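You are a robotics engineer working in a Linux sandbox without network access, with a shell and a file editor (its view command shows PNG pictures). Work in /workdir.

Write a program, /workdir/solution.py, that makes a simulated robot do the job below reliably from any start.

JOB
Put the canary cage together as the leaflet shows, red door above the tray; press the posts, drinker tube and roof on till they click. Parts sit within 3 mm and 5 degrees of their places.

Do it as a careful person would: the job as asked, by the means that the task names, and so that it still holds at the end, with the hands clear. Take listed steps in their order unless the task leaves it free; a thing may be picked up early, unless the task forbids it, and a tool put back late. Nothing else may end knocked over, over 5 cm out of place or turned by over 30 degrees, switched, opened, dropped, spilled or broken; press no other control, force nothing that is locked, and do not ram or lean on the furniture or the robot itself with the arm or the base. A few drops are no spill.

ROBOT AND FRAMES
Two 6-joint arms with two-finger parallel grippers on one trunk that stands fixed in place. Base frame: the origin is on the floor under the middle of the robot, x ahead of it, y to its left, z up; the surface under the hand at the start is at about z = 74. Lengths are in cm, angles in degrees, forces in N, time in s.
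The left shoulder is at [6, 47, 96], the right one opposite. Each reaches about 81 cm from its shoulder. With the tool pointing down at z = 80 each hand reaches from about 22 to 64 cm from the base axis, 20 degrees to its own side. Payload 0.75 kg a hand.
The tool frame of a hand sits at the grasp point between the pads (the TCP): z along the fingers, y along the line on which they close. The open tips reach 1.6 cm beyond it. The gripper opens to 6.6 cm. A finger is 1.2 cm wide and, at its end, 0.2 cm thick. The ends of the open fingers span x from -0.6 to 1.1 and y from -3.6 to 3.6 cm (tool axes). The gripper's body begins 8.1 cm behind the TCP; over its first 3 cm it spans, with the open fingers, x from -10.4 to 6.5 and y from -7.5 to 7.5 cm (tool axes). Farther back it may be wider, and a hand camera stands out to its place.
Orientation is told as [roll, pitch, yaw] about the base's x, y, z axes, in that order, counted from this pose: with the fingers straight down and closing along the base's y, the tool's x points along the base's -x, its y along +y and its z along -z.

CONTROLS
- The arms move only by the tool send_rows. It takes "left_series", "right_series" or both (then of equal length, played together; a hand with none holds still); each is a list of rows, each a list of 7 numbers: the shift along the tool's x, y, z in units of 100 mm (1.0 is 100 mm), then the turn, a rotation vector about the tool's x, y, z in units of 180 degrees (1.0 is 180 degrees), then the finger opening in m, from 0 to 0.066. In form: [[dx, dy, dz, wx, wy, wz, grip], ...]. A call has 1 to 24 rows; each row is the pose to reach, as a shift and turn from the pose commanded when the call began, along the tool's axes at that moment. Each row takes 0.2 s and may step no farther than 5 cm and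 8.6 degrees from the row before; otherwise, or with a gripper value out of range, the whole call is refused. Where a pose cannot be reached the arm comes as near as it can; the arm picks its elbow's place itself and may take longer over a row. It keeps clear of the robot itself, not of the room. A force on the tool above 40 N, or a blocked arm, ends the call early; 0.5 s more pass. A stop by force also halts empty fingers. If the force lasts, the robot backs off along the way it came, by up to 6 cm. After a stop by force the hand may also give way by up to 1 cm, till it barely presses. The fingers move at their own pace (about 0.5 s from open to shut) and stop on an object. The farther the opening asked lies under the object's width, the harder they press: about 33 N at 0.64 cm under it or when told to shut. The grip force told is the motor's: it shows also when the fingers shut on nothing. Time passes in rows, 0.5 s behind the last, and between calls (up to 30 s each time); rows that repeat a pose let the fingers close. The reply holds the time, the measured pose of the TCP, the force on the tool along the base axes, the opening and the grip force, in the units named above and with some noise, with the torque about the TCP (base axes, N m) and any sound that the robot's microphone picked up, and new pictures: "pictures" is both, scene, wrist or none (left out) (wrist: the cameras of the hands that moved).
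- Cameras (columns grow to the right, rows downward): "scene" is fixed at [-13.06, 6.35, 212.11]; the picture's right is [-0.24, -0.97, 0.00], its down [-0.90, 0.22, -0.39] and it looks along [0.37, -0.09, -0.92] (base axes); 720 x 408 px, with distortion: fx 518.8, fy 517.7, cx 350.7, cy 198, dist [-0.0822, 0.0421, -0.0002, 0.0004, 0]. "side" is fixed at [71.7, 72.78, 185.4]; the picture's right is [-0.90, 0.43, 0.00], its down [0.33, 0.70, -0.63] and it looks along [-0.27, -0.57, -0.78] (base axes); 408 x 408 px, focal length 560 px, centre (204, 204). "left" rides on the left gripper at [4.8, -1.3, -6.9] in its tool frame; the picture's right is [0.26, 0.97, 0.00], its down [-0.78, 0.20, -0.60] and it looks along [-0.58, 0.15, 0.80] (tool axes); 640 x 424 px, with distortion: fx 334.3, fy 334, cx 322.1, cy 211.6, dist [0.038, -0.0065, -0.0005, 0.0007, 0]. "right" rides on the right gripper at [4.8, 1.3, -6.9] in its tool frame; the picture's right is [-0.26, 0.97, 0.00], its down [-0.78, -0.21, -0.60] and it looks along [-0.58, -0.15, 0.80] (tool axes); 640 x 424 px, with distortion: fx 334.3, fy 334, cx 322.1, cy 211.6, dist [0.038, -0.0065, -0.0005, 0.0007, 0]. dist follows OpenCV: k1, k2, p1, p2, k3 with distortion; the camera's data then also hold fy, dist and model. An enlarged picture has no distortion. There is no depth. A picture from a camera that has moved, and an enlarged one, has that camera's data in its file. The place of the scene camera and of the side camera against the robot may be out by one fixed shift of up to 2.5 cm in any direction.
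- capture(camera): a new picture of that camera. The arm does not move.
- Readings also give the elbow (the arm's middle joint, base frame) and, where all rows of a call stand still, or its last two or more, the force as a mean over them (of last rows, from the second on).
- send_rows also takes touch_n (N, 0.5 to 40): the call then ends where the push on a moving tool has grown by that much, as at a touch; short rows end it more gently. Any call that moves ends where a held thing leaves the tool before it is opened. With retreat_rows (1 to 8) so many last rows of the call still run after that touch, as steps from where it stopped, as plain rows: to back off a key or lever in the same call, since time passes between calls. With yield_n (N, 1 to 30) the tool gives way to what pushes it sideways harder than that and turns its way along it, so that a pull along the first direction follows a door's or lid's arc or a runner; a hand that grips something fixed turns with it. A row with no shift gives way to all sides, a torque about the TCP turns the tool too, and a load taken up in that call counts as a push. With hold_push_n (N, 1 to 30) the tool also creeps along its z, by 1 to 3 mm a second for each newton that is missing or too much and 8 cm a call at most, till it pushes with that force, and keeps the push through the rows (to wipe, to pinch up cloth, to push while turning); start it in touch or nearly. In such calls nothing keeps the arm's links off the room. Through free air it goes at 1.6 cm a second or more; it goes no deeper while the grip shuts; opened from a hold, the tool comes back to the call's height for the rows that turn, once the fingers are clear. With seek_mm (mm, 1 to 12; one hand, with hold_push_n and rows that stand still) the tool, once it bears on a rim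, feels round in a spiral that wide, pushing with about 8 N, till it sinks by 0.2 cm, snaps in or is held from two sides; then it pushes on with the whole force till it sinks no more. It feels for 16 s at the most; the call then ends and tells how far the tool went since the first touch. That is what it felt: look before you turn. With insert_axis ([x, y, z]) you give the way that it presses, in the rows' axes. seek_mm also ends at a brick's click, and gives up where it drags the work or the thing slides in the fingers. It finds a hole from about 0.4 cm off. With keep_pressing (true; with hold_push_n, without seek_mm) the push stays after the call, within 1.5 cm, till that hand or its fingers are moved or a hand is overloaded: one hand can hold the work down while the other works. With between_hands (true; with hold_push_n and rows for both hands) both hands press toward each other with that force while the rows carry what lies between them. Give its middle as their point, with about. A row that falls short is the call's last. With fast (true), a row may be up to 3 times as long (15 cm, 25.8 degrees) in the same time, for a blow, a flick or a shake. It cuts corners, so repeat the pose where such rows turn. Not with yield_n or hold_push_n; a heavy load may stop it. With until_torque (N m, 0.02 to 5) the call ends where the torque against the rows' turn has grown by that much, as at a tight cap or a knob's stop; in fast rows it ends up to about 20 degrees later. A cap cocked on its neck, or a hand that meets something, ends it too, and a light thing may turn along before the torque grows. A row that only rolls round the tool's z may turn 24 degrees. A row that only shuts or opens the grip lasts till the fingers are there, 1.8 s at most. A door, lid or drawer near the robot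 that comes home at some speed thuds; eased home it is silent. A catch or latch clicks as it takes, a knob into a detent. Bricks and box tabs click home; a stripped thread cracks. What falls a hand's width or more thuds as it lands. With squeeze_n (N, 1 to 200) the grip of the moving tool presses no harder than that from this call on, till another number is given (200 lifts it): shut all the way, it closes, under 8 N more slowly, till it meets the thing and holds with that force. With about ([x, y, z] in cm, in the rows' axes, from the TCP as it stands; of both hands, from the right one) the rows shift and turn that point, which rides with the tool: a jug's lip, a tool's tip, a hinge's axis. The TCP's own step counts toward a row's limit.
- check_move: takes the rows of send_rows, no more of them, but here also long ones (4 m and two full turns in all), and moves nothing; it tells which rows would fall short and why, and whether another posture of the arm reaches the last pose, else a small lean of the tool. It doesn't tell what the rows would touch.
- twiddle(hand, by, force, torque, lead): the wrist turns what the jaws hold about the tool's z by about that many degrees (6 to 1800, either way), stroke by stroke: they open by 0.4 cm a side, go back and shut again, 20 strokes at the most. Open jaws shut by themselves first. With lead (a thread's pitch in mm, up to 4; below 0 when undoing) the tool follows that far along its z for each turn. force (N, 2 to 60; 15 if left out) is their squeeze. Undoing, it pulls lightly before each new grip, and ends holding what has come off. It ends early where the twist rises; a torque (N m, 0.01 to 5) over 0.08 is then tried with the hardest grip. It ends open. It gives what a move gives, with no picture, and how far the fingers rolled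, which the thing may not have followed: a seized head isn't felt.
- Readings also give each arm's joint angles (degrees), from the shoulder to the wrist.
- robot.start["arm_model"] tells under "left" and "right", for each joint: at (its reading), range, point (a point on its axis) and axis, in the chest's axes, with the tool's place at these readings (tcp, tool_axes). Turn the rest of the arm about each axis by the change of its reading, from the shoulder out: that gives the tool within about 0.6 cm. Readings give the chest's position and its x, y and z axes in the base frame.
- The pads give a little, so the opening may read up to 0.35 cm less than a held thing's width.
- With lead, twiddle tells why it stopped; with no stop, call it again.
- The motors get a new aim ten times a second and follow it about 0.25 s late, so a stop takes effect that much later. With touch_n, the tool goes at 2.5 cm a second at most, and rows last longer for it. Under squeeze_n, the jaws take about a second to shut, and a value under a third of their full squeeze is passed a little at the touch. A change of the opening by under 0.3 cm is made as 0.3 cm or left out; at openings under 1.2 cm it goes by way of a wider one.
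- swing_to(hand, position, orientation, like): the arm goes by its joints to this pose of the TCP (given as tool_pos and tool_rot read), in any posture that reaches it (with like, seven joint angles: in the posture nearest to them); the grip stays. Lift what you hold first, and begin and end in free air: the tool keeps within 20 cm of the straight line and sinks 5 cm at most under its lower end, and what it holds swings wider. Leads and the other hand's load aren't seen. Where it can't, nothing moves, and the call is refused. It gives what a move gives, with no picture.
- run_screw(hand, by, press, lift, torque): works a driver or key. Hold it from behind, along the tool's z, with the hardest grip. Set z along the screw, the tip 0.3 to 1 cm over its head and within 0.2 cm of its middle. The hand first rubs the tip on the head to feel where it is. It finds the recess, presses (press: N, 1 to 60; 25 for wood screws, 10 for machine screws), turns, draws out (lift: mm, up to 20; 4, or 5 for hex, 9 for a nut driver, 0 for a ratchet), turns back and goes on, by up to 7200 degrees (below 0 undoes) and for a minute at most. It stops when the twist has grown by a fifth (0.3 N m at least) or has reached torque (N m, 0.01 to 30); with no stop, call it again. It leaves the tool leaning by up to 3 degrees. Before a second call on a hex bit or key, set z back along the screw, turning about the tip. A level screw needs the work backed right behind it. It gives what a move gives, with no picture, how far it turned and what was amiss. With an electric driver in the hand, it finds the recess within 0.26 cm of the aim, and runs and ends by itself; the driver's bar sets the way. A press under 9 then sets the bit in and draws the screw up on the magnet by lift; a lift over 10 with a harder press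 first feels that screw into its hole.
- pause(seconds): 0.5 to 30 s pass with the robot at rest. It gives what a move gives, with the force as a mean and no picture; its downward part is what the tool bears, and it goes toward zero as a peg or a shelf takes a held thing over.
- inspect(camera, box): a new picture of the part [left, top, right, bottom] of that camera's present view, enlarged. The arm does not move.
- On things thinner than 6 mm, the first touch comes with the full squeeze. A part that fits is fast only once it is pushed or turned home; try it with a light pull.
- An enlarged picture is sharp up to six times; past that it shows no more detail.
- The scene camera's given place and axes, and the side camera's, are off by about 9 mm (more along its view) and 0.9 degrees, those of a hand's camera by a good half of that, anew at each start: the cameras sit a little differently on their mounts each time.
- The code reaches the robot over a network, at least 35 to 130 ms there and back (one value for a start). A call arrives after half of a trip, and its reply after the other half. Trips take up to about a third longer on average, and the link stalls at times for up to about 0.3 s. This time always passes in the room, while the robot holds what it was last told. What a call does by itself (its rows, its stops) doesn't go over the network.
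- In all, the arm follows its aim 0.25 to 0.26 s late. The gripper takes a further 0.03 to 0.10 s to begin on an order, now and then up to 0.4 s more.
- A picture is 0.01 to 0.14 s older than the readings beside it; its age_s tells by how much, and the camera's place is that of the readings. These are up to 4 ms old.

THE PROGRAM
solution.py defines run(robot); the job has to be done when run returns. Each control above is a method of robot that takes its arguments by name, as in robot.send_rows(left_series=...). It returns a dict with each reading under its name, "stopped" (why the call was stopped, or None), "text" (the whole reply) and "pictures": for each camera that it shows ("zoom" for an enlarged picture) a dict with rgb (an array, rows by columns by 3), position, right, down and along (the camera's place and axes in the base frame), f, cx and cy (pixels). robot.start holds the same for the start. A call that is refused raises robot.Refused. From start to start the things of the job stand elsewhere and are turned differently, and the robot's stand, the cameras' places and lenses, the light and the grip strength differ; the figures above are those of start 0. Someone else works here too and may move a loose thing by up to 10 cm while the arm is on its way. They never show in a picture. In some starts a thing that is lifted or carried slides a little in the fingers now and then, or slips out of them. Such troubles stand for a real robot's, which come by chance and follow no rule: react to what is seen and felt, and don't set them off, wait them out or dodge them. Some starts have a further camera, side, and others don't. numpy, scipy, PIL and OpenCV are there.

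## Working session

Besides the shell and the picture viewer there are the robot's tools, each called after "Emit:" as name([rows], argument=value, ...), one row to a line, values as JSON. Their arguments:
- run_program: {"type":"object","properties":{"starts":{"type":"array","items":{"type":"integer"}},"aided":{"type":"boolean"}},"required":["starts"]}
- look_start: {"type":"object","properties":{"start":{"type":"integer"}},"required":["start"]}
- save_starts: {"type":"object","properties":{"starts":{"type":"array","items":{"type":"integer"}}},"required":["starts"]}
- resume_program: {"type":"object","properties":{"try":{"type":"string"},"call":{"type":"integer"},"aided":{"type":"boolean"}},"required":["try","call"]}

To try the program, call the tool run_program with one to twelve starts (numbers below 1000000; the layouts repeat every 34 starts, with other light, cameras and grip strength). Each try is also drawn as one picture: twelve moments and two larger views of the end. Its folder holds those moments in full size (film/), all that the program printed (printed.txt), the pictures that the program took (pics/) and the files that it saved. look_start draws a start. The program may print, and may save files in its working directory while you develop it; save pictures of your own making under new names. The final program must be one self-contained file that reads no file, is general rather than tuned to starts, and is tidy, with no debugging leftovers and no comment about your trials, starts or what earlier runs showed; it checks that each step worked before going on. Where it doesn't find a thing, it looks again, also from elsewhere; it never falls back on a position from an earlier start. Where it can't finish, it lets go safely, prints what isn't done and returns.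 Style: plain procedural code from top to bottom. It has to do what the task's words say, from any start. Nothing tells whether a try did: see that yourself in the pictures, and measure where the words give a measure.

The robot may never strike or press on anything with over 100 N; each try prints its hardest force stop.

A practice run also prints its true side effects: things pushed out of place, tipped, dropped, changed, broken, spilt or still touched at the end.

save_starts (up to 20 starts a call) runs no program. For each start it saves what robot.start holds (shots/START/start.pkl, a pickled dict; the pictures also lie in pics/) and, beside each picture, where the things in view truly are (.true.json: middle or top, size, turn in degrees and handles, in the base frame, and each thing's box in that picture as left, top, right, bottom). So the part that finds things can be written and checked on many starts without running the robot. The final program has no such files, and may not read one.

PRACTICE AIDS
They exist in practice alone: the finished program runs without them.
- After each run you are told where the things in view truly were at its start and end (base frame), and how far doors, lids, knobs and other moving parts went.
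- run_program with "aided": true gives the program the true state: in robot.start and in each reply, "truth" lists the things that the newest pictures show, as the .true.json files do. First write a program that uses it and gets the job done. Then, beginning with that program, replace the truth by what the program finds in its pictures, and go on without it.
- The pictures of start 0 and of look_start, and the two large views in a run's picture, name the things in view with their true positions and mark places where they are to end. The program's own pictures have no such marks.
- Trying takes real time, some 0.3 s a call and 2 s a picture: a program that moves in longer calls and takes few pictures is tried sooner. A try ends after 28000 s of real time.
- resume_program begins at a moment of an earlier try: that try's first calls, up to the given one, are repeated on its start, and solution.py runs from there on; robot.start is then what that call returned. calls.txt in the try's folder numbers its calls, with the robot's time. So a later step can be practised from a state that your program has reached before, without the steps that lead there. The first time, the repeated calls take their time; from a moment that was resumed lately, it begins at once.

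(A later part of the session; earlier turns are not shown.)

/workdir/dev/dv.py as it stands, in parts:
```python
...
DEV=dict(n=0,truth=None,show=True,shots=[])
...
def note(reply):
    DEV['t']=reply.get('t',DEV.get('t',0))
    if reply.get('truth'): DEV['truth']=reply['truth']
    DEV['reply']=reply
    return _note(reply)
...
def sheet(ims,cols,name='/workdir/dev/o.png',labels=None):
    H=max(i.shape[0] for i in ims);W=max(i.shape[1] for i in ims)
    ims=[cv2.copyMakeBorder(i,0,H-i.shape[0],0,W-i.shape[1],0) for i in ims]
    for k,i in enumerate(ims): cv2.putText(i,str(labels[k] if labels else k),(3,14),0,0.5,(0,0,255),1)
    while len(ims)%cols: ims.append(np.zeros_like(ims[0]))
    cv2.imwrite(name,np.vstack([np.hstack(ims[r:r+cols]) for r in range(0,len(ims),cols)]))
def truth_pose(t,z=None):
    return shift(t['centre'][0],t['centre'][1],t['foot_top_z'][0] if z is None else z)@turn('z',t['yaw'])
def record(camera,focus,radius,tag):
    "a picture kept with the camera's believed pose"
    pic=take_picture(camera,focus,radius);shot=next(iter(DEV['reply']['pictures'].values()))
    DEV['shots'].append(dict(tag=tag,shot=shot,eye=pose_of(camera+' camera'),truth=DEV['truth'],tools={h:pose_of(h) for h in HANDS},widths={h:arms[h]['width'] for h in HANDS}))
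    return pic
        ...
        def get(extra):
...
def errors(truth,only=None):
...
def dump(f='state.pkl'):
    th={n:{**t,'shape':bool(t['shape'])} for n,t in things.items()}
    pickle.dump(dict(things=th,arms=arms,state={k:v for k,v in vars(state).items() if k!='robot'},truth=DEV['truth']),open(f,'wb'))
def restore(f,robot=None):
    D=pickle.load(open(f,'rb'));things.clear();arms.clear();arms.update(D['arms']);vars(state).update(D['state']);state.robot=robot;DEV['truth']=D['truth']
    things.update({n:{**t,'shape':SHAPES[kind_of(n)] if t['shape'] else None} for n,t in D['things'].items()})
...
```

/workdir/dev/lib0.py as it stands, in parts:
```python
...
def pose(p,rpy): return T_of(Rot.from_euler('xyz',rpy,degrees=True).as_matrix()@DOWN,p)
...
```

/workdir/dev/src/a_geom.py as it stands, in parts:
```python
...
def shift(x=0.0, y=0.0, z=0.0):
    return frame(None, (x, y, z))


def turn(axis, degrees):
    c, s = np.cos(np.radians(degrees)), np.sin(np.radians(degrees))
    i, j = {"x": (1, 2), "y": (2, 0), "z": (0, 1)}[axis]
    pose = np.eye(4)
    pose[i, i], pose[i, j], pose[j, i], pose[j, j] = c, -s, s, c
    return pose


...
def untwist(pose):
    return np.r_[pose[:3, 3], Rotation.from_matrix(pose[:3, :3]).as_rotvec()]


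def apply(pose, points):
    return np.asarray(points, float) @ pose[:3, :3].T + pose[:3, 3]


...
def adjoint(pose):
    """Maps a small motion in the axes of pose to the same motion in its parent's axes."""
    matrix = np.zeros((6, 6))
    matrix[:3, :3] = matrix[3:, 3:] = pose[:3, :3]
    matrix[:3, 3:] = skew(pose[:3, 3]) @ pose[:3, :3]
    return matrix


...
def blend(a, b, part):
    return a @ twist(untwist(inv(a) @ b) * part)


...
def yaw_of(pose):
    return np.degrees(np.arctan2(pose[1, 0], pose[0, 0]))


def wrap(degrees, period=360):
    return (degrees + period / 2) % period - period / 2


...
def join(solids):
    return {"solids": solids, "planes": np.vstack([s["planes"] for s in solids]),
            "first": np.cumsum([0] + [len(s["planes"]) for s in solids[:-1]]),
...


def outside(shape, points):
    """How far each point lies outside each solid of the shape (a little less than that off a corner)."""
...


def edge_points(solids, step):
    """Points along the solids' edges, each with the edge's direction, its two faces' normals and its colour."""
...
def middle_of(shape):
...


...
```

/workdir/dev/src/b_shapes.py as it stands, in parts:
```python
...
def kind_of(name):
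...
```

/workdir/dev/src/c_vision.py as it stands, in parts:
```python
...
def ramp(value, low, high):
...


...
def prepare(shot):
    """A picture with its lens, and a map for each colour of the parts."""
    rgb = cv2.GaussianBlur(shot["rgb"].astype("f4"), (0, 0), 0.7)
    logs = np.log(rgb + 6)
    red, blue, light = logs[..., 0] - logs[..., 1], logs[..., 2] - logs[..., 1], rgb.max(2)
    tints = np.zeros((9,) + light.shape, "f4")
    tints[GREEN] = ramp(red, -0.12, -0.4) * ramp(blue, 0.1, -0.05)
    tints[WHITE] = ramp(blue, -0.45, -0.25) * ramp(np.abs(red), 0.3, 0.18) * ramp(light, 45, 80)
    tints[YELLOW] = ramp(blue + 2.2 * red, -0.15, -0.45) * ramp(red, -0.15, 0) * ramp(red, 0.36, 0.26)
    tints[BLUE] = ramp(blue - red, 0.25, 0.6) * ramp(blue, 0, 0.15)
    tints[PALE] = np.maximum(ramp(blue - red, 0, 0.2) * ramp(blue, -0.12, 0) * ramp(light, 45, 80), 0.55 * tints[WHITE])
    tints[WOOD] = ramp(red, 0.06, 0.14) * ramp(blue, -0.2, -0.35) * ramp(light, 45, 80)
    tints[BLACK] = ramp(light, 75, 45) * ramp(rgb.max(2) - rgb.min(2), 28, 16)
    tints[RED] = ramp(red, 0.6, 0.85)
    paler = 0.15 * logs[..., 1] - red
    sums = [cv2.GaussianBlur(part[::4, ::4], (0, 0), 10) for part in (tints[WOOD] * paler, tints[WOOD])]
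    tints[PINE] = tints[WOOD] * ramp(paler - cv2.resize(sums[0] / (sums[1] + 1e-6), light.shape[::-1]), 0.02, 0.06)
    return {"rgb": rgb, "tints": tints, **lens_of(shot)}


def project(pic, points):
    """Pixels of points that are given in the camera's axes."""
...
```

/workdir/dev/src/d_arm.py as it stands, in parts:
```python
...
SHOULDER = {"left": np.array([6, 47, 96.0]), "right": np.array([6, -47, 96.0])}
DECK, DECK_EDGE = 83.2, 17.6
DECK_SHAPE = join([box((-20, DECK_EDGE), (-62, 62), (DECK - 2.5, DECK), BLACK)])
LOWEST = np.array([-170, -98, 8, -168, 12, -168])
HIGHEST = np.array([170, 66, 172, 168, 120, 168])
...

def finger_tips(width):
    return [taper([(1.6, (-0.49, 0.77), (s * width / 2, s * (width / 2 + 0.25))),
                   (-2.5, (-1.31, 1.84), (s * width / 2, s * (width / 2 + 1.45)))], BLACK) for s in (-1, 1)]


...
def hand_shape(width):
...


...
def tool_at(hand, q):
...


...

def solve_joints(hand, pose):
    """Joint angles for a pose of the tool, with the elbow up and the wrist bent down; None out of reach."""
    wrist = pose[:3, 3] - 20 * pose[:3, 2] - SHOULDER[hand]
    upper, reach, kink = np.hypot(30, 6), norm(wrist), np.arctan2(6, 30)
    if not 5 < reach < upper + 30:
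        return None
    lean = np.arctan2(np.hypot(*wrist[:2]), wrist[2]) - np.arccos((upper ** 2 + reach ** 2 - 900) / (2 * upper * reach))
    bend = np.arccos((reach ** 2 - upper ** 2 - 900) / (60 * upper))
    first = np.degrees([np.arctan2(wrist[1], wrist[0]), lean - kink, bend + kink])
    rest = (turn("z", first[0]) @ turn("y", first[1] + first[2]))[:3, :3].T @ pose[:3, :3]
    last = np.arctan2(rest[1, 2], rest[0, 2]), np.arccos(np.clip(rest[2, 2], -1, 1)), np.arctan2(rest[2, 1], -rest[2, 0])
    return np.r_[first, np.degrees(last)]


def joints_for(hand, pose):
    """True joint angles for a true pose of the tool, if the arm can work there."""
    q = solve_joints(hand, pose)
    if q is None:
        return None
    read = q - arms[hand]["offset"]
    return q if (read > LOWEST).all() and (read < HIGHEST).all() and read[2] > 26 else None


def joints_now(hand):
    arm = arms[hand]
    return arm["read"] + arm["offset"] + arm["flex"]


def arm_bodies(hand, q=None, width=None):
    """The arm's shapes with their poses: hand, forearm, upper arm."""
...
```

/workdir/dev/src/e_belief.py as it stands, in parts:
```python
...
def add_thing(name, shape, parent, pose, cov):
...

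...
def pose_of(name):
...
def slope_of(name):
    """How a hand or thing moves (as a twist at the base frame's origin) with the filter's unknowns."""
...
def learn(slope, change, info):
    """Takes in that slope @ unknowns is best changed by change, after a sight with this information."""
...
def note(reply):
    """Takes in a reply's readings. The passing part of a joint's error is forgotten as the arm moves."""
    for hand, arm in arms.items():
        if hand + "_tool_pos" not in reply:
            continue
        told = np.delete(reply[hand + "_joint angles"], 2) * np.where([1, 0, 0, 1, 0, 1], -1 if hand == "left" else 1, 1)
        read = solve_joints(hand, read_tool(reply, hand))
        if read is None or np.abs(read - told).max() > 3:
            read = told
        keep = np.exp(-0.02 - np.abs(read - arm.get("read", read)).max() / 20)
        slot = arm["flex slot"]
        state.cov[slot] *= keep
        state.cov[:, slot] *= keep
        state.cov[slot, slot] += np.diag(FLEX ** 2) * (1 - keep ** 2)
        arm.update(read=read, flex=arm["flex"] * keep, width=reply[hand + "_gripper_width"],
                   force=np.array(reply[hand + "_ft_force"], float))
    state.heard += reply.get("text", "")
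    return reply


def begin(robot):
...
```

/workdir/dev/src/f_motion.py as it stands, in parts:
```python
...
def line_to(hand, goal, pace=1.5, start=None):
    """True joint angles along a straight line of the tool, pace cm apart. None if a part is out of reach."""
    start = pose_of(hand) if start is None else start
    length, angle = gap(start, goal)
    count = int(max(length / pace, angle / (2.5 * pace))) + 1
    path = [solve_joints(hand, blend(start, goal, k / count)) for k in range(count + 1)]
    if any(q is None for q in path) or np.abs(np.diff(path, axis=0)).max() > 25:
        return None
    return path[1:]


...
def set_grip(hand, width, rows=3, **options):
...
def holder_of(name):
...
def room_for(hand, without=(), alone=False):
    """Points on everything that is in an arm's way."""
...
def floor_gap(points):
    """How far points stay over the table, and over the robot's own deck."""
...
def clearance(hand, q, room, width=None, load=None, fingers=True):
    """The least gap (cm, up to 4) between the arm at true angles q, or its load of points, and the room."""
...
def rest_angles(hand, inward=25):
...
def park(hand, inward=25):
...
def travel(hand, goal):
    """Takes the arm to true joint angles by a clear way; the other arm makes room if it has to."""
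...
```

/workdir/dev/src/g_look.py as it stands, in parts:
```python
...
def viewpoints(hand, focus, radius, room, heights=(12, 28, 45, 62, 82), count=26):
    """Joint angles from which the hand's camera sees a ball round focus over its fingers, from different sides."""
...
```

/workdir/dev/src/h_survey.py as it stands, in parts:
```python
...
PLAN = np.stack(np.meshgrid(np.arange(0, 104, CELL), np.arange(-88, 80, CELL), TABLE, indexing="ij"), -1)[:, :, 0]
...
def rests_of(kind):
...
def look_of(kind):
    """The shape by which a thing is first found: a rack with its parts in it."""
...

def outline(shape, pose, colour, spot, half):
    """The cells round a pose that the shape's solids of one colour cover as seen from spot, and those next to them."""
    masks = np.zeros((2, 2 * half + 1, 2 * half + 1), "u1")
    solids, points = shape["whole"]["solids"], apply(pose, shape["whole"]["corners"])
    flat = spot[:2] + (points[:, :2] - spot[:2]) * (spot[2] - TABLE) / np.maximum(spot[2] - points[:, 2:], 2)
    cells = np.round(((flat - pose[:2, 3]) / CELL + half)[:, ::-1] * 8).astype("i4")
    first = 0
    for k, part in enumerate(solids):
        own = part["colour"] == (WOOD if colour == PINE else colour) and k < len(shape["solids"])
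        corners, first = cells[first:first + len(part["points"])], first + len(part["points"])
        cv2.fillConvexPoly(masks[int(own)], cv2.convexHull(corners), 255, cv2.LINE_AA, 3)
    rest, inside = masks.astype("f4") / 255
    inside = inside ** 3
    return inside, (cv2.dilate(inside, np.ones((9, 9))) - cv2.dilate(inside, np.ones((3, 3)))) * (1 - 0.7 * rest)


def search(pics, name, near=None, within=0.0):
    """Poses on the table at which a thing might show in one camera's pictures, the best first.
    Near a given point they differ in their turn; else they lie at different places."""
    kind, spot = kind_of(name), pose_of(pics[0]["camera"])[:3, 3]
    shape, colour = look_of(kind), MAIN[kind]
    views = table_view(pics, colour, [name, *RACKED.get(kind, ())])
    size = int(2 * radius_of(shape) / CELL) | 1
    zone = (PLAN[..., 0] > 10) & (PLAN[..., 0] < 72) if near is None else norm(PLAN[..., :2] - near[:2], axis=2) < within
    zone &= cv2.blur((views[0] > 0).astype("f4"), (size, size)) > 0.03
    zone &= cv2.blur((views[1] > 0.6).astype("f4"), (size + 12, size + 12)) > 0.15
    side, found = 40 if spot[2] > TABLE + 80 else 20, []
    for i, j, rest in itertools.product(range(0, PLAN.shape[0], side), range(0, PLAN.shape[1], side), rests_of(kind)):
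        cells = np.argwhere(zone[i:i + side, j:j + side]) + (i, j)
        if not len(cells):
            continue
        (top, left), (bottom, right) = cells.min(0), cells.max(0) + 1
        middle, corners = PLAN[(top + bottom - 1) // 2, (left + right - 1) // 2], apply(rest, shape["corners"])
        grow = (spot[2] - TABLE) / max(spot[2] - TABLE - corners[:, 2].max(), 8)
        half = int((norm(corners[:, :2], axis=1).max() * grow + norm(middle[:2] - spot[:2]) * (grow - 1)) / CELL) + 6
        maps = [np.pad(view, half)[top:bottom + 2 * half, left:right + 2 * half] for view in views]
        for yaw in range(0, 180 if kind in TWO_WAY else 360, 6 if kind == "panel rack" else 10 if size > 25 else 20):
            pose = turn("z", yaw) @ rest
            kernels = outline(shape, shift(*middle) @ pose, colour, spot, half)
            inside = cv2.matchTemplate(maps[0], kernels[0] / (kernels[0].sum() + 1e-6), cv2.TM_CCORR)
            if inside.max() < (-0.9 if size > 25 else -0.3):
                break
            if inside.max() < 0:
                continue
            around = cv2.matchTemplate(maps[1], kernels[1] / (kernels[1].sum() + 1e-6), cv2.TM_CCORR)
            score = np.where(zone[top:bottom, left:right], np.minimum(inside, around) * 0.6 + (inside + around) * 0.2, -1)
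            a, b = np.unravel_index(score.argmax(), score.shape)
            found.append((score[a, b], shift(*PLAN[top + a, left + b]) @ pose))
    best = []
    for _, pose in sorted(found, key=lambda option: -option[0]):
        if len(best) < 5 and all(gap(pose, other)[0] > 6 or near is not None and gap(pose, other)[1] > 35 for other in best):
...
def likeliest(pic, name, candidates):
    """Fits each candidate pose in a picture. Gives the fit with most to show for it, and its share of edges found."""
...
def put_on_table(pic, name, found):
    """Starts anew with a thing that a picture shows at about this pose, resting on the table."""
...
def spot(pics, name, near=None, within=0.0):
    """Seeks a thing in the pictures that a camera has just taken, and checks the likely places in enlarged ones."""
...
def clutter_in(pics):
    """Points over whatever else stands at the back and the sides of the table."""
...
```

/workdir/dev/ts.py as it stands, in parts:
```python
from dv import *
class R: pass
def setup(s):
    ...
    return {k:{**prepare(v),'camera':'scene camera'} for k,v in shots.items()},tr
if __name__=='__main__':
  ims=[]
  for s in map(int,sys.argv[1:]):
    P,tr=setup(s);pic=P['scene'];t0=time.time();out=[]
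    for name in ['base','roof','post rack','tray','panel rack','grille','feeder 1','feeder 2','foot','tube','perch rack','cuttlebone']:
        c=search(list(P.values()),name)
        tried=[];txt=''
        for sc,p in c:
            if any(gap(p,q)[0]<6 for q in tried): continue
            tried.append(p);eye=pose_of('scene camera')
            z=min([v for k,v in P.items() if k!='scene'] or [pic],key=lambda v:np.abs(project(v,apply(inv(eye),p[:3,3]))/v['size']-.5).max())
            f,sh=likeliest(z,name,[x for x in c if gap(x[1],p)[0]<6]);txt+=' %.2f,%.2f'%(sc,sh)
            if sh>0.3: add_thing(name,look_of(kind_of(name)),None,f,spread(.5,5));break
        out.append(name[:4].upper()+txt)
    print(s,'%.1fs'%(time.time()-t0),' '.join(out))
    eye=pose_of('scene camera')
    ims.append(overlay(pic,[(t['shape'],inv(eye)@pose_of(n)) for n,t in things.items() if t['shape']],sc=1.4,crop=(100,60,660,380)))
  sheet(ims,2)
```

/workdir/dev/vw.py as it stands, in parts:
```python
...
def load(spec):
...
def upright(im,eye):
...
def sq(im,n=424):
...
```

View /workdir/dev/o.png

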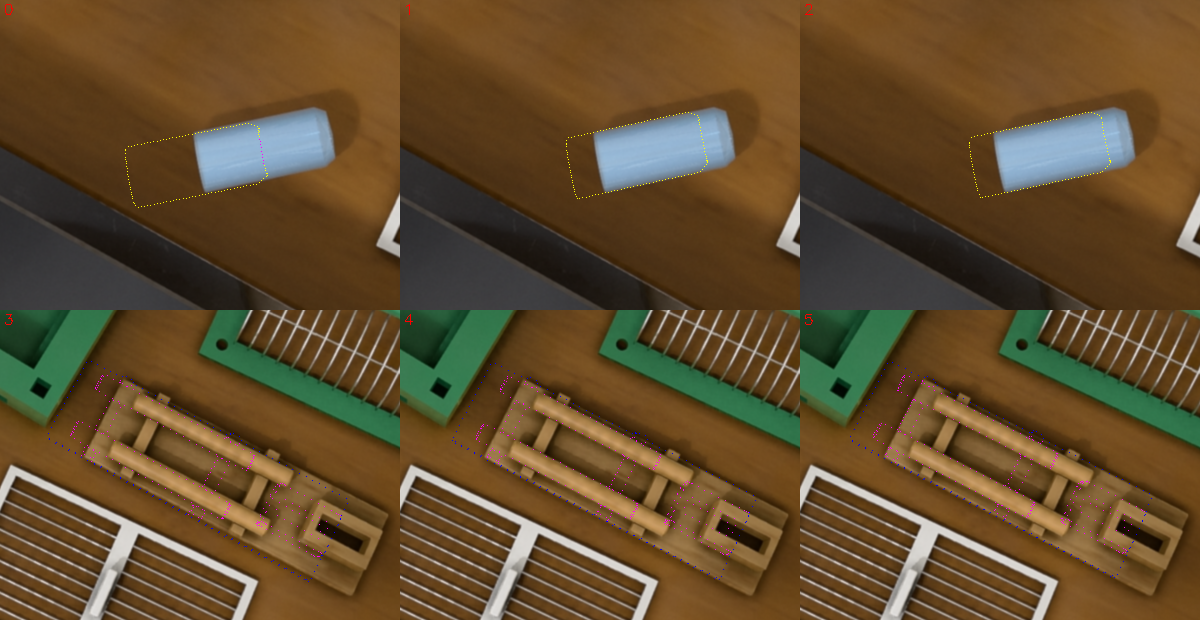

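```bash
cd /workdir/dev; python - <<'E'
p='src/h_survey.py';s=open(p).read()
s=s.replace("def outline(shape, pose, colour, spot, half):","def outline(shape, middle, pose, colour, spot, half):")
s=s.replace('"""The cells round a pose that','"""The cells round middle that')
s=s.replace('apply(pose, shape["whole"]["corners"])','apply(pose, shape["whole"]["corners"]) + middle')
s=s.replace("(flat - pose[:2, 3])","(flat - middle[:2])").replace("outline(shape, shift(*middle) @ pose, colour","outline(shape, middle, pose, colour")
s=s.replace("(-0.9 if size > 25 else -0.3)","(-0.9 if size > 25 else -0.5)").replace("if inside.max() < 0:","if inside.max() < -0.15:")
open(p,'w').write(s)
p='src/c_vision.py';s=open(p).read()
s=s.replace("tints[YELLOW] = ramp(blue + 2.2 * red, -0.15, -0.45) * ramp(red, -0.15, 0) * ramp(red, 0.36, 0.26)",
"tints[YELLOW] = np.maximum(ramp(blue + 2.2 * red, -0.15, -0.45) * ramp(red, 0.36, 0.26), ramp(blue + 3.3 * red, -0.1, -0.4))\n    tints[YELLOW] *= ramp(red, -0.15, 0)")
open(p,'w').write(s)
s=open('ts.py').read()
s=s[:s.index("if __name__")]+'''if __name__=='__main__':
  DEV['show']=False
  import dv
  dv.log=lambda *a:None
  for s in map(int,sys.argv[1:]):
    P,tr=setup(s);pic=P['scene'];t0=time.time();out=[];tr=tr if isinstance(tr,list) else tr['things']
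    for name in ["base", "roof", "post rack", "tray", "panel rack", "grille", "feeder 1", "feeder 2", "foot", "perch rack","tube", "cuttlebone"]:
        txt='';F=[]
        for p in search(list(P.values()),name)[:4]:
            eye=pose_of('scene camera');m=apply(p,middle_of(look_of(kind_of(name))))
            z=min([v for k,v in P.items() if k!='scene'] or [pic],key=lambda v:np.abs(project(v,apply(inv(eye),m))/v['size']-.5).max())
            f,sh=likeliest(z,name,[p]+search([z],name,m,3));txt+=' %.0f'%(sh*100);F.append((sh,len(F),z,f))
            if sh>0.5: break
        if F and max(F)[0]>.33: put_on_table(max(F)[2],name,max(F)[3])
        out.append(name[:4].upper()+txt)
        if name=='base':
            b=[t for t in tr if t['name']=='cage base'][0];T=truth_pose(b)
            if abs(wrap(yaw_of(pose_of('base'))-b['yaw']))>90: things['base']['pose']=things['base']['pose']@turn('z',180)
            learn(adjoint(inv(pose_of('base')))@slope_of('base'),untwist(inv(pose_of('base'))@T),np.eye(6)*1e4)
    print(s,'%.0fs'%(time.time()-t0),' '.join(out),'|',[e for e in re.findall(r'[a-z]+ +[-\\d.,]+/[-\\d]+|[a-z]+ MISSING',errors(tr)) if 'MISS' in e or max(abs(float(v)) for v in re.split('[,/]',e.split()[1])[:3])>1.2 or abs(float(e.split('/')[1]))>15])
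    pickle.dump({n:pose_of(n) for n in things if things[n]['shape']}|{'truth':tr,'clutter':clutter_in(list(P.values()))},open(f'lay/{s}.pkl','wb'))
'''
s=s.replace("from dv import *","from dv import *\nimport re")
open('ts.py','w').write(s)
E
mkdir -p lay; (python ts.py $(seq 0 2 33) > o1.txt 2>&1 &  python ts.py $(seq 1 2 33) >o2.txt 2>&1; wait; cat o1.txt o2.txt | sort -n | sed 's/BASE.*PANE/PANE/' | cut -c1-230)
```

```text
Still running in the background as job /tmp/bash_jobs.1000/81597ab50452 (pid 4022).
```

```bash
cd /workdir/dev; J=/tmp/bash_jobs.1000/81597ab50452; cat $J/rc 2>/dev/null; pgrep -af ts.py; cat o1.txt o2.txt | sort -n | sed 's/BASE.*PANE/PANE/' | cut -c1-230
```

```text
0
                       ~~~~~~~^^^^^^^^
                   ~~~~~~^^^^^^
    if abs(wrap(yaw_of(pose_of('base'))-b['yaw']))>90: things['base']['pose']=things['base']['pose']@turn('z',180)
    return pose_of(things[name]["parent"]) @ things[name]["pose"]
  File "/workdir/dev/src/e_belief.py", line 40, in pose_of
  File "/workdir/dev/ts.py", line 31, in <module>
0 45s PANE 72 GRIL 83 FEED 79 FEED 85 FOOT 74 PERC 78 TUBE 56 CUTT 68 | ['cutt -25.5,18.8,-3.0/-73']
KeyError: 'base'
Traceback (most recent call last):
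1 49s PANE 60 GRIL 86 FEED 67 FEED FOOT 64 PERC 79 TUBE 92 CUTT 0 53 | ['cutt -8.7,29.3,-3.0/-35', 'feed 16.8,-8.9,0.0/75']
2 40s PANE 69 GRIL 93 FEED 81 FEED FOOT 77 PERC 75 TUBE 59 CUTT 89 | ['tray -4.3,-3.2,0.0/0', 'gril -4.3,-3.4,0.0/0', 'door -4.3,-3.4,0.0/-0', 'clip -4.3,-3.4,-0.0/-0', 'end  -4.2,-3.4,0.0/-0', 'end  -4.3,-3.3,0.1/-0', 'perc -0.7,
3 38s PANE 79 GRIL 85 FEED 73 FEED FOOT 64 PERC 77 TUBE 48 52 CUTT 91 | ['feed -0.4,16.6,-0.0/123']
4 38s PANE 60 GRIL 93 FEED 81 FEED 72 FOOT 79 PERC 85 TUBE 80 CUTT 84 | []
5 39s PANE 54 GRIL 86 FEED 76 FEED 79 FOOT 64 PERC 85 TUBE 94 CUTT 83 | []
6 40s PANE 64 GRIL 87 FEED 82 FEED FOOT 70 PERC 83 TUBE 94 CUTT 89 | ['feed 13.6,6.2,-0.0/97']
7 46s PANE 56 GRIL 82 FEED 78 FEED 76 FOOT 79 PERC 75 TUBE 82 CUTT 89 | []
8 41s PANE 73 GRIL 89 FEED 78 FEED 79 FOOT 69 PERC 80 TUBE 92 CUTT 87 | []
9 42s PANE 65 GRIL 92 FEED 86 FEED 80 FOOT 67 PERC 82 TUBE 87 CUTT 90 | []
10 38s PANE 61 GRIL 86 FEED 79 FEED 69 FOOT 71 PERC 77 TUBE 90 CUTT 88 | []
11 37s PANE 55 GRIL 85 FEED 69 FEED 68 FOOT 59 PERC 73 TUBE 59 CUTT 75 | []
12 20s PANE 66 GRIL 81 FEED 73 FEED 58 FOOT 62 PERC 71 TUBE 85 CUTT 79 | ['cutt 0.9,-0.8,-0.0/82', 'feed -0.7,0.8,-0.0/89']
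13 26s PANE 54 GRIL 35 48 20 21 FEED 71 FEED 68 FOOT PERC 32 75 TUBE 90 CUTT 0 72 | ['tray 0.4,3.3,-0.0/91', 'gril 40.5,-48.2,0.0/86', 'door 1.0,2.0,0.0/-1', 'clip 1.0,1.9,0.0/-1', 'end  1.1,2.0,0.0/-1', 'end  1.0,1.9,0.0/-1', 'pe
14 40s PANE 8 8 6 6 GRIL 84 FEED 64 FEED 75 FOOT 61 PERC 77 TUBE 61 CUTT 66 | ['tray -3.3,-3.0,0.0/-0', 'gril -3.4,-3.1,0.0/0', 'panel MISSING', 'panel MISSING', 'panel MISSING', 'panel MISSING', 'perc 0.0,-3.4,-0.0/-0', 'perc -3.
15 29s PANE 55 GRIL 76 FEED 69 FEED FOOT PERC 59 TUBE 74 CUTT 79 | ['tray MISSING', 'gril 2.5,5.6,-0.0/-0', 'door 2.6,5.2,0.0/-1', 'clip 2.7,5.2,0.0/-1', 'end  2.7,5.3,0.1/-1', 'end  2.7,5.2,0.0/-1', 'perc 3.7,7.2,-0.0/-5', 'perc 
16 41s PANE 25 7 55 GRIL 30 41 45 35 FEED 64 FEED 65 FOOT 64 PERC 70 TUBE 0 0 46 35 CUTT 59 | ['tray -19.0,-19.3,0.0/177', 'gril -14.1,-18.3,-0.0/-11', 'cutt -13.5,22.5,-3.0/-38', 'feed -0.3,-1.3,0.0/-0']
17 37s PANE 61 GRIL 13 20 45 16 FEED 65 FEED 74 FOOT 55 PERC 77 TUBE 63 CUTT 47 43 58 | ['tray -18.6,-90.5,0.0/81', 'gril -13.9,42.8,-0.0/5', 'door -0.2,3.3,0.0/1', 'clip -0.2,3.4,0.0/1', 'end  -0.3,3.3,0.1/1', 'end  -0.2,3.3,0.1/
18 23s PANE 59 GRIL 23 82 FEED 78 FEED 66 FOOT 68 PERC 79 TUBE 88 CUTT 87 | ['tray 1.7,0.5,0.0/-179']
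19 35s PANE 20 5 26 10 GRIL 28 37 33 28 FEED 74 FEED 72 FOOT 66 PERC 43 46 50 TUBE 48 48 48 50 CUTT 86 | ['tray 2.7,-1.1,0.0/179', 'gril -13.0,39.7,0.0/-6', 'panel MISSING', 'panel MISSING', 'panel MISSING', 'panel MISSING', 'perc
20 28s PANE 64 GRIL 24 12 42 36 FEED 78 FEED FOOT 60 PERC TUBE 42 41 32 35 CUTT 84 | ['tray MISSING', 'gril 43.2,104.9,-0.0/81', 'door -3.3,4.2,0.0/-0', 'clip -3.2,4.2,0.0/-0', 'end  -3.3,4.2,0.1/-0', 'end  -3.1,4.1,0.1/-0', 'perc
22 42s PANE 54 GRIL 17 9 9 12 FEED 70 FEED 74 FOOT 62 PERC 14 13 34 56 TUBE 37 35 49 40 CUTT 90 | ['tray -0.2,-1.5,-0.0/-180', 'grille MISSING', 'door -1.3,-1.2,0.0/0', 'clip -1.2,-1.3,0.0/0', 'end  -1.3,-1.2,0.0/0', 'end  -1.3,-1
24 33s PANE 63 GRIL 34 43 39 34 FEED 77 FEED FOOT 0 PERC TUBE 89 CUTT 81 | ['tray MISSING', 'gril -15.3,23.5,0.0/0', 'perch MISSING', 'perch MISSING', 'cutt 16.2,-26.5,0.0/74', 'feed 8.9,-2.8,-0.0/28', 'foot MISSING']
26 37s PANE 7 10 17 9 GRIL 11 16 29 27 FEED 72 FEED 66 FOOT 62 PERC 35 37 75 TUBE 85 CUTT 82 | ['grille MISSING', 'panel MISSING', 'panel MISSING', 'panel MISSING', 'panel MISSING', 'cutt 26.5,39.0,0.0/81', 'feed -1.5,-0.2,-0.0/91
28 38s PANE 34 9 47 6 GRIL 75 FEED 70 FEED 68 FOOT 66 PERC 71 TUBE 0 0 0 0 CUTT 82 | ['tray 2.0,-1.1,0.0/-1', 'gril 2.8,-0.8,-0.0/1', 'door 2.1,-1.1,0.0/0', 'clip 2.1,-1.1,0.0/0', 'end  2.1,-1.1,0.0/0', 'end  2.0,-1.1,0.0/0', 'per
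30 32s PANE 12 55 GRIL 49 22 17 48 FEED 71 FEED 74 FOOT 72 PERC 60 TUBE 86 CUTT 56 | ['tray 24.1,-113.6,-0.0/-90', 'gril 26.6,-75.5,0.0/89', 'door 2.2,-3.4,0.0/-0', 'clip 2.3,-3.5,-0.0/-0', 'end  2.4,-3.4,0.0/-0', 'end  2.2,-3.4,0
32 37s PANE 15 23 10 7 GRIL 28 51 FEED 76 FEED 77 FOOT 60 PERC 48 42 56 TUBE 83 CUTT 80 | ['tray -3.5,2.0,0.0/-1', 'gril 25.6,103.0,0.0/82', 'panel MISSING', 'panel MISSING', 'panel MISSING', 'panel MISSING', 'perc -0.7,53.0,0.0/-
```

```bash
cd /workdir/dev; python - <<'E'
p='src/h_survey.py';s=open(p).read()
s=s.replace("range(0, PLAN.shape[1], side), rests_of(kind)):","range(0, PLAN.shape[1], side), rests):")
s=s.replace("    side, found = 40 if","    rests = rests_of(kind) if name in things else rests_of(kind)[:1]\n    side, found = 40 if")
open(p,'w').write(s)
p='src/d_arm.py';s=open(p).read()
a=s.index('def solve_joints');b=s.index('def joints_now')
s=s[:a]+'''def solve_joints(hand, pose):
    """Joint angles for one or many poses of the tool, with the elbow up and the wrist bent down; NaN out of reach."""
    x, y, z = np.moveaxis(pose[..., :3, 3] - 20 * pose[..., :3, 2] - SHOULDER[hand], -1, 0)
    upper, kink, reach = np.hypot(30, 6), np.arctan2(6, 30), np.sqrt(x * x + y * y + z * z)
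    reach = np.where((reach > 5) & (reach < upper + 30), reach, np.nan)
    lean = np.arctan2(np.hypot(x, y), z) - np.arccos((upper ** 2 + reach ** 2 - 900) / (2 * upper * reach))
    bend, waist = np.arccos((reach ** 2 - upper ** 2 - 900) / (60 * upper)), np.arctan2(y, x)
    c, s, cw, sw = (f(angle)[..., None] for angle in (lean + bend, waist) for f in (np.cos, np.sin))
    ahead = cw * pose[..., 0, :3] + sw * pose[..., 1, :3]
    across, side, along = c * ahead - s * pose[..., 2, :3], cw * pose[..., 1, :3] - sw * pose[..., 0, :3], s * ahead + c * pose[..., 2, :3]
    return np.degrees(np.stack([waist, lean - kink, bend + kink, np.arctan2(side[..., 2], across[..., 2]),
                                np.arccos(np.clip(along[..., 2], -1, 1)), np.arctan2(along[..., 1], -along[..., 0])], -1))


def strain(hand, q):
    """How awkward true joint angles are for work: 0 at ease, infinite where the arm can't stand so."""
    read = q - arms[hand]["offset"]
    slack = np.minimum(read - LOWEST, HIGHEST - read)
    cost = np.sum(np.maximum(1 - slack / [10, 10, 22, 20, 18, 20], 0) ** 2 * [1, 2, 4, 2, 3, 2], -1)
    return np.where((slack > 0).all(-1), cost, np.inf)


def joints_for(hand, pose):
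    """True joint angles for a true pose of the tool, if the arm can work there."""
    q = solve_joints(hand, pose)
    return q if strain(hand, q) < np.inf else None


'''+s[b:]
s=s.replace("LOWEST = np.array([-170, -98, 8,","LOWEST = np.array([-170, -98, 24,")
open(p,'w').write(s)
p='src/e_belief.py';s=open(p).read()
s=s.replace("if read is None or np.abs(read - told).max() > 3:","if not np.abs(read - told).max() < 3:")
open(p,'w').write(s)
p='src/f_motion.py';s=open(p).read()
s=s.replace('''    path = [solve_joints(hand, blend(start, goal, k / count)) for k in range(count + 1)]
    if any(q is None for q in path) or np.abs(np.diff(path, axis=0)).max() > 25:
        return None
    return path[1:]''','''    path = solve_joints(hand, np.array([blend(start, goal, k / count) for k in range(count + 1)]))
    return list(path[1:]) if np.abs(np.diff(path, axis=0)).max() < 25 else None''')
open(p,'w').write(s)
E
cat > src/i_plan.py <<'E'


# ---------------------------------------------------------------- where the parts go, and how they can be held

CLIP_SEAT, DOOR_SEAT = shift(0, 6, 4.6) @ turn("z", 180), shift(0, -6, 4.6)
SEATS = {"grille": [shift(z=2.6)], "tray": [shift(0, -2.4, 0.3)], "clip panel": [CLIP_SEAT], "door panel": [DOOR_SEAT],
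         "post": [shift(x, y, 4.6) for x in (-10, 10) for y in (-6, 6)],
         "end panel": [shift(10 * s, 0, 4.6) @ turn("z", 90 * s) for s in (-1, 1)],
         "perch": [shift(x, 0, 11.6) for x in (-4.5, 4.5)], "cuttlebone": [CLIP_SEAT @ shift(0, 0.8, 8.2)],
         "foot": [DOOR_SEAT @ shift(7.05, -1.85, 2)], "tube": [DOOR_SEAT @ shift(7.05, -1.85, 5.4)],
         "feeder": [shift(11.45 * s, 0, 5.9) @ turn("z", 90 * s) for s in (-1, 1)], "roof": [shift(z=18.7)]}

# The ways by which a part may come to its seat, as poses against the seat.
PANEL_WAY = [[shift(z=16.2), shift(z=8)]]
WAYS = {"grille": [[shift(z=4)]], "tray": [[shift(0, -14, 2), shift(0, -13.2, 0.1), shift(y=-6)]], "post": [[shift(z=3.2)]],
        "clip panel": PANEL_WAY, "door panel": PANEL_WAY, "end panel": PANEL_WAY,
        "perch": [[shift(z=9.5) @ turn("z", a), shift(z=3.5) @ turn("z", a), shift(z=2.5)] for a in (-32, 32)],
        "cuttlebone": [[shift(0, 2.5, 10.5), shift(0, 1.5, 3.5), shift(z=3)]], "foot": [[shift(0, -3.5, 1.5), shift(z=1.5)]],
        "feeder": [[shift(0, -2.3, 1.7), shift(z=1.7)]], "tube": [[shift(0, -0.8, 3), shift(z=1.5)]], "roof": [[shift(z=3)]]}
LIFTS = {"post": 3.2, "clip panel": 3.2, "door panel": 3.2, "end panel": 3.2, "cuttlebone": 3.5}


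def twins_of(kind):
    """The turns that leave a part as it is."""
    if kind == "perch":
        return [turn("z", flip) @ turn("y", roll) for flip in (0, 180) for roll in range(-40, 41, 10)]
    step = {"post": 90, "tube": 15, "grille": 180, "roof": 180, "end panel": 180, "cuttlebone": 180}.get(kind, 360)
    return [turn("z", angle) for angle in range(0, 360, step)]


def pinches(point, yaw, width, most, cost=0.0, pose=np.eye(4), backs=(0.3, 0.9)):
    """Grasps on a point that close along the y axis turned by yaw, from above or tilted by up to most degrees."""
    return [(pose @ shift(*point) @ turn("z", yaw) @ DOWN @ turn("y", tilt) @ turn("z", flip) @ shift(-0.15, 0, -back),
             width, cost + 0.5 * back + 0.004 * abs(tilt))
            for tilt in range(-most, most + 1, 15) for flip in (0, 180) for back in backs]


def all_pinches(kind):
    if kind == "base":
        return sum([pinches((x, 6.3 * s, 3.7), 0, 2.2, 60, 0.1 * abs(x)) for s in (-1, 1) for x in (-5, 0, 5)]
                   + [pinches((10.2 * s, 0, 3.7), 90, 2.4, 60, 0.5) for s in (-1, 1)], [])
    if kind == "tray":
        return pinches((0, -6.45, 1), 90, 2.4, 75) + sum([pinches((8.15 * s, 0.5, 0.9), 90, 0.3, 45, 1) for s in (-1, 1)], [])
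    if kind == "post":
        return sum([pinches((0, 0, z), yaw, 1.8, 105, 0.05 * z, backs=(0.2,)) for z in (4, 7, 10, 12.8) for yaw in (0, 90)], [])
    if "panel" in kind:
        half = 5.5 if kind == "end panel" else 9.5
        return sum([pinches((x, 0, 13.3), 0, 0.4, 75, 0.35 * abs(x), backs=(0.1,)) for x in np.linspace(2.5 - half, half - 2.5, 5)], [])
    if kind == "perch":
        return sum([pinches((0, y, 0), 90, 1.2, 60, 0.3 * abs(y), turn("y", roll)) for y in (-2, 0, 2) for roll in range(-30, 31, 15)], [])
    if kind == "cuttlebone":
        return sum([pinches((0, 0, z), 90, 3.1, 105, 0.2 * z) + pinches((0, 0, z), 0, 1, 105, 0.2 * z) for z in (0, 1.3)], [])
    if kind == "foot":
        return sum([pinches((0, 0, 2), yaw, 3, 90, abs(yaw - 90) / 30) for yaw in range(0, 180, 15)], [])
    if kind == "feeder":
        return sum([pinches((0, -0.4, z), 90, 4.4, 90, 0.1 * z) for z in (2, 3)], []) + pinches((0, -1.87, 3.3), 0, 0.25, 60, 1) \\
            + sum([pinches((2.07 * s, -0.4, 3.3), 90, 0.25, 45, 1.5) for s in (-1, 1)], [])
    if kind == "tube":
        return sum([pinches((0, 0, 3.6), yaw, 2.78, 120, backs=(0.4,)) for yaw in range(0, 180, 15)], [])
    return pinches((0, 0, 1.4), 90, 0.56, 75) if kind == "grille" else pinches((0, 0, 6.25), 0, 1.26, 75)


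def hand_gap(pose, width, points):
    """The least gap (cm, up to 1) between points and a hand at a pose; the body is given a wider berth."""
    shape, local = hand_shape(round(width, 1)), apply(inv(pose), points)
    local = local[((local > shape["corners"].min(0) - 1.5) & (local < shape["corners"].max(0) + 1.5)).all(1)]
    return min(1.0, (outside(shape, local).min(1) - BERTH).min()) if len(local) else 1.0


@lru_cache(maxsize=None)
def grasps_of(kind):
    """Tool poses in the part's frame, with the width between the pads and a cost for each."""
    fit = [grasp for grasp in all_pinches(kind)
           if min(hand_gap(grasp[0], grasp[1] + more, SHAPES[kind]["fine"]) for more in (0.3, 1.2)) > 0]
    return [np.array(column) for column in zip(*fit)]


def close_room(hand, spot, without):
    """What is in an arm's way, with closely set points near spot. The other arm is taken to make room."""
    clouds = [apply(pose_of(name), thing["shape"]["fine"]) for name, thing in things.items()
              if thing["shape"] and name not in without and holder_of(name) != hand and norm(pose_of(name)[:3, 3] - spot) < 45]
    fine = np.vstack([*clouds, np.zeros((0, 3))])
    return {**room_for(hand, without, alone=True), "fine": fine[norm(fine - spot, axis=1) < 32]}


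def way_gap(hand, poses, width, room):
    """The least gap that the arm keeps at these poses of its tool; below 0 if it can't stand there."""
    least = 1.0
    for pose in poses:
        q = joints_for(hand, pose)
        tips = apply(pose, hand_shape(round(width, 1))["corners"][:16])
        least = -1 if q is None else min(least, floor_gap(tips), hand_gap(pose, width, room["fine"]))
        if least < 0.12:
            break
        least = min(least, clearance(hand, q, room, width, fingers=False) - 0.5)
    return least


def gap_cost(least):
    return np.inf if least < 0.12 else 6 * max(0.6 - least, 0)


def way_strain(hand, poses):
    """The worst strain along poses of the tool (the last axis but two runs along the way)."""
    q = solve_joints(hand, poses)
    jump = np.abs(np.diff(q, axis=-2)).max((-1, -2))
    return np.where(jump < 70, strain(hand, q).max(-1), np.inf)


def ways_off(tool):
    """Where an open hand may come from to a grasp, or go to after it."""
    return [tool @ shift(z=-4.5), shift(z=3.5) @ tool @ shift(z=-1.5)]


def way_off(hand, tool, width, room):
    """The better way off a grasp, with its cost."""
    costs = [gap_cost(way_gap(hand, [blend(tool, off, 0.5), off], width, room)) + k for k, off in enumerate(ways_off(tool))]
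    return min(costs), ways_off(tool)[int(np.argmin(costs))]


def lift_of(name, pose):
    """Where a part goes first when it is taken up: straight up, and out from under the deck."""
    kind = kind_of(name)
    under = DECK_EDGE + 1.5 - apply(pose, SHAPES[kind]["corners"])[:, 0].min()
    if "panel" in kind or kind == "post":
        return pose @ shift(z=LIFTS[kind]) if pose[2, 2] > 0.9 else shift(z=3) @ pose
    return shift(max(under, 0), 0, 2 if under > 0 else LIFTS.get(kind, 3)) @ pose


def pick_strains(hand, name, pose):
    poses = grasps_of(kind_of(name))[0]
    return way_strain(hand, np.stack([pose @ poses, lift_of(name, pose) @ poses], 1))


def pick_cost(hand, name, pose, k, room):
    grasp, width = (column[k] for column in grasps_of(kind_of(name))[:2])
    cost = gap_cost(way_gap(hand, [pose @ grasp], width + 1.2, room))
    cost += cost < np.inf and gap_cost(way_gap(hand, [lift_of(name, pose) @ grasp], width, room))
    return cost + (cost < np.inf and way_off(hand, pose @ grasp, width + 1.2, room)[0])


def routes_to(kind, seat):
    """For each way to a seat and each twin of the part, the part's poses along it."""
    return np.array([[seat @ step @ twin for step in [*way, np.eye(4)]] for way in WAYS[kind] for twin in twins_of(kind)])


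def route_strains(hand, kind, routes):
    return way_strain(hand, routes[:, None] @ grasps_of(kind)[0][:, None])


def route_cost(hand, kind, route, k, room):
    grasp, width = (column[k] for column in grasps_of(kind)[:2])
    cost = gap_cost(way_gap(hand, [route[-1] @ grasp], width + 0.7, room))
    cost += cost < np.inf and gap_cost(way_gap(hand, route[:-1] @ grasp, width, room))
    return cost + (cost < np.inf and way_off(hand, route[-1] @ grasp, width + 0.7, room)[0])
E
sed -i 's/ 60, 1) \\\\$/ 60, 1) \\/' src/i_plan.py
python - <<'E'
p='/workdir/dev/src/d_arm.py';s=open(p).read()
s=s.replace('''

def finger_tips''','''BERTH = np.array([0, 0, 0.1, 0.1, 0.4, 0.4, 0.4, 0.4])


def finger_tips''',1)
open(p,'w').write(s)
E
cat > ev.py <<'E'
from dv import *
class R: pass
def fresh():
    r=R();r.start=pickle.load(open('/workdir/shots/0/start.pkl','rb'));begin(r)
    for h in HANDS: arms[h]['read']=rest_angles(h)
ORDER=['grille','tray','post','clip panel','door panel','end panel','perch','cuttlebone','foot','feeder','tube','roof']
def best_seat(hand,kind,seat,room,n=60):
    routes=routes_to(kind,seat);S=route_strains(hand,kind,routes)+grasps_of(kind)[2];best=np.inf;done=[]
    for f in np.argsort(S,axis=None):
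        r,k=np.unravel_index(f,S.shape)
        if S[r,k]>=best or len(done)>n: break
        T=routes[r,0]@grasps_of(kind)[0][k]
        if done and np.abs(np.array(done)-T).max((1,2)).min()<.02: continue
        done.append(T);best=min(best,S[r,k]+route_cost(hand,kind,routes[r],k,room))
    return best
def station(x,y,yaw,only=ORDER):
    fresh();B=shift(x,y,74)@turn('z',yaw);add_thing('base',SHAPES['base'],None,B,np.eye(6));out=[]
    for kind in ORDER:
        for i,seat in enumerate(SEATS[kind]):
            if kind in only:
                c=[best_seat(h,kind,B@seat,close_room(h,(B@seat)[:3,3]+(0,0,8),[])) for h in HANDS]
                out.append((kind[:4] if i==0 else '')+' '+''.join('-' if v>=9.5 else str(int(round(v))) for v in c))
        for i,seat in enumerate(SEATS[kind]): add_thing(f'{kind} {i+1}',SHAPES[kind],'base',seat,np.eye(6))
    return ' '.join(out)
if __name__=='__main__':
    fresh();print({k:len(grasps_of(k)[0]) for k in ['base']+ORDER})
    for st in [(34,3,180),(35,0,-150),(36,0,-135),(35,0,-120),(33,0,-90),(38,0,-90),(33,0,90),(35,0,135),(35,0,-45),(35,0,0)]:
        t=time.time();print(st,station(*st),'%.0f'%(time.time()-t))
E
python ev.py
```

```text
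{'base': 172, 'grille': 24, 'tray': 77, 'post': 200, 'clip panel': 78, 'door panel': 78, 'end panel': 98, 'perch': 530, 'cuttlebone': 240, 'foot': 182, 'feeder': 142, 'tube': 408, 'roof': 36}
(34, 3, 180) gril 01 tray 3- post 00  00  01  10 clip 10 door 0- end  12  00 perc 44  -- cutt -- foot -- feed --  11 tube -- roof 00 7
(35, 0, -150) gril 00 tray -- post 00  11  00  10 clip -0 door 00 end  0-  00 perc -4  -4 cutt -- foot -- feed --  -1 tube -- roof 30 7
(36, 0, -135) gril 00 tray -- post 01  11  00  10 clip -0 door 00 end  0-  00 perc -4  -4 cutt -- foot -- feed 1-  -- tube -- roof 00 8
(35, 0, -120) gril 00 tray -- post 01  01  00  00 clip -0 door 00 end  0-  10 perc 44  4- cutt -- foot -- feed 1-  -- tube -- roof 00 9
(33, 0, -90) gril 00 tray -- post 01  00  10  00 clip 00 door 00 end  0-  -0 perc 44  44 cutt -- foot 5- feed 1-  -1 tube 5- roof 00 6
(38, 0, -90) gril 00 tray -- post 01  01  10  10 clip 11 door 00 end  0-  -0 perc --  -- cutt -- foot 4- feed 1-  -1 tube 5- roof 00 6
(33, 0, 90) gril 00 tray -- post 00  10  00  01 clip 00 door 00 end  -0  0- perc 44  44 cutt -- foot -- feed -1  1- tube -- roof 00 7
(35, 0, 135) gril 00 tray 2- post 11  10  01  00 clip 00 door 0- end  -0  00 perc 4-  -- cutt -- foot 5- feed -1  -- tube -- roof 00 7
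(35, 0, -45) gril 00 tray -- post 00  01  10  11 clip 0- door 00 end  00  -0 perc 4-  4- cutt -- foot -- feed --  -1 tube -- roof 00 7
(35, 0, 0) gril 00 tray -2 post 10  01  00  00 clip 07 door 70 end  00  11 perc 44  44 cutt -- foot -5 feed 11  -- tube -- roof 00 7
```

```bash
cd /workdir/dev; tail -1 ../runs/015_start3/calls.txt; cat > ../solution.py <<'E'
import sys; sys.path.insert(0,'/workdir/dev')
from dv import *
def run(robot):
    sys.stdout=open('out.txt','w',buffering=1)
    restore('/workdir/runs/015_start3/state.pkl',robot);note(robot.start)
    park('left');park('right')
    P=np.array([32,-12,108.]);f=P+(0,0,7)
    mount=things['left camera']['pose']
    V=viewpoints('left',f,11,room_for('left'),heights=(0,8),count=99)
    q=min(V,key=lambda v:-(tool_at('left',v[1])@mount)[1,3]+abs((tool_at('left',v[1])@mount)[0,3]-30))[1]
    first=True
    for yaw,w in((0,6.6),(90,6.6),(90,2),(180,2),(-90,2)):
        g=joints_for('right',shift(*P)@turn('z',yaw+10)@DOWN)
        if g is None: continue
        travel('right',g);set_grip('right',w,4)
        if first: travel('left',q);first=False
        record('left',f,11,'hand')
    pickle.dump(DEV['shots'],open('shots.pkl','wb'))
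E
```

```text
51 99.0 s inspect
```

Emit:
resume_program(try="015_start3", call=51, aided=true)

```text
start 3: the program ran to its end; ended at 136 s after 19 calls; force stops 0; side effects: none; picture: runs/016_start3/film.png
truly, at the start (base frame, cm): cage base middle [40.8, -7.1, 76.3], turned 83.0 degrees; dirt tray middle [25.0, 21.1, 75.0], turned -92.0 degrees; floor grille middle [22.9, -21.9, 75.1], turned -84.0 degrees; door panel middle [52.4, 24.6, 81.5], turned -66.0 degrees; clip panel middle [55.2, 25.9, 81.5], turned 114.0 degrees; end panel middle [44.2, 28.8, 81.5], turned -66.0 degrees; end panel middle [50.1, 15.7, 81.5], turned -66.0 degrees; perch middle [32.0, -31.8, 75.8], turned 2.0 degrees; perch middle [35.6, -31.7, 75.8], turned 2.0 degrees; cuttlebone middle [42.6, -51.2, 77.5], turned -85.0 degrees; seed feeder middle [24.4, -39.4, 76.0], turned 25.0 degrees; seed feeder middle [25.0, -56.2, 76.0], turned -96.0 degrees; drinker foot middle [24.3, -2.8, 76.1], turned -14.0 degrees; corner post middle [56.3, 1.1, 83.0], turned -96.0 degrees; corner post middle [55.8, -3.9, 83.0], turned -96.0 degrees; corner post middle [55.3, -8.9, 83.0], turned -96.0 degrees
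truly, at the end (base frame, cm): cage base middle [40.8, -7.1, 76.3], turned 83.0 degrees; dirt tray middle [25.0, 21.1, 75.0], turned -92.0 degrees; floor grille middle [22.9, -21.9, 75.1], turned -84.0 degrees; door panel middle [52.4, 24.6, 81.5], turned -66.0 degrees; clip panel middle [55.2, 25.9, 81.5], turned 114.0 degrees; end panel middle [44.2, 28.8, 81.5], turned -66.0 degrees; end panel middle [50.1, 15.7, 81.5], turned -66.0 degrees; perch middle [32.0, -31.8, 75.8], turned 2.0 degrees; perch middle [35.6, -31.7, 75.8], turned 2.0 degrees; cuttlebone middle [42.6, -51.2, 77.5], turned -85.0 degrees; seed feeder middle [24.4, -39.4, 76.0], turned 25.0 degrees; seed feeder middle [25.0, -56.2, 76.0], turned -96.0 degrees; drinker foot middle [24.3, -2.8, 76.1], turned -14.0 degrees; corner post middle [56.3, 1.1, 83.0], turned -96.0 degrees; corner post middle [55.8, -3.9, 83.0], turned -96.0 degrees; corner post middle [55.3, -8.9, 83.0], turned -96.0 degrees
```

```bash
cd /workdir/dev; cat > hv.py <<'E'
from vw import *
L=load('016_start3:hand');ims=[]
for e in L[:5]:
    pic=prepare(e['shot']);im=np.clip(255*(pic['rgb'][:,:,::-1]/255)**.55,0,255).astype('u1').copy();im=cv2.resize(im,None,fx=1.3,fy=1.3,interpolation=cv2.INTER_CUBIC)
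    T=inv(e['eye'])@e['tools']['right'];sh=hand_shape(round(e['widths']['right'],1))
    for u,v in (project(pic,apply(T,edge_points(sh['solids'],.25)[:,:3]))+.5)*1.3: cv2.circle(im,(int(u),int(v)),0,(0,255,255),-1)
    ims.append(sq(upright(im,e['eye']),550))
sheet(ims,3)
E
python hv.py
```

```text
(no output)
```

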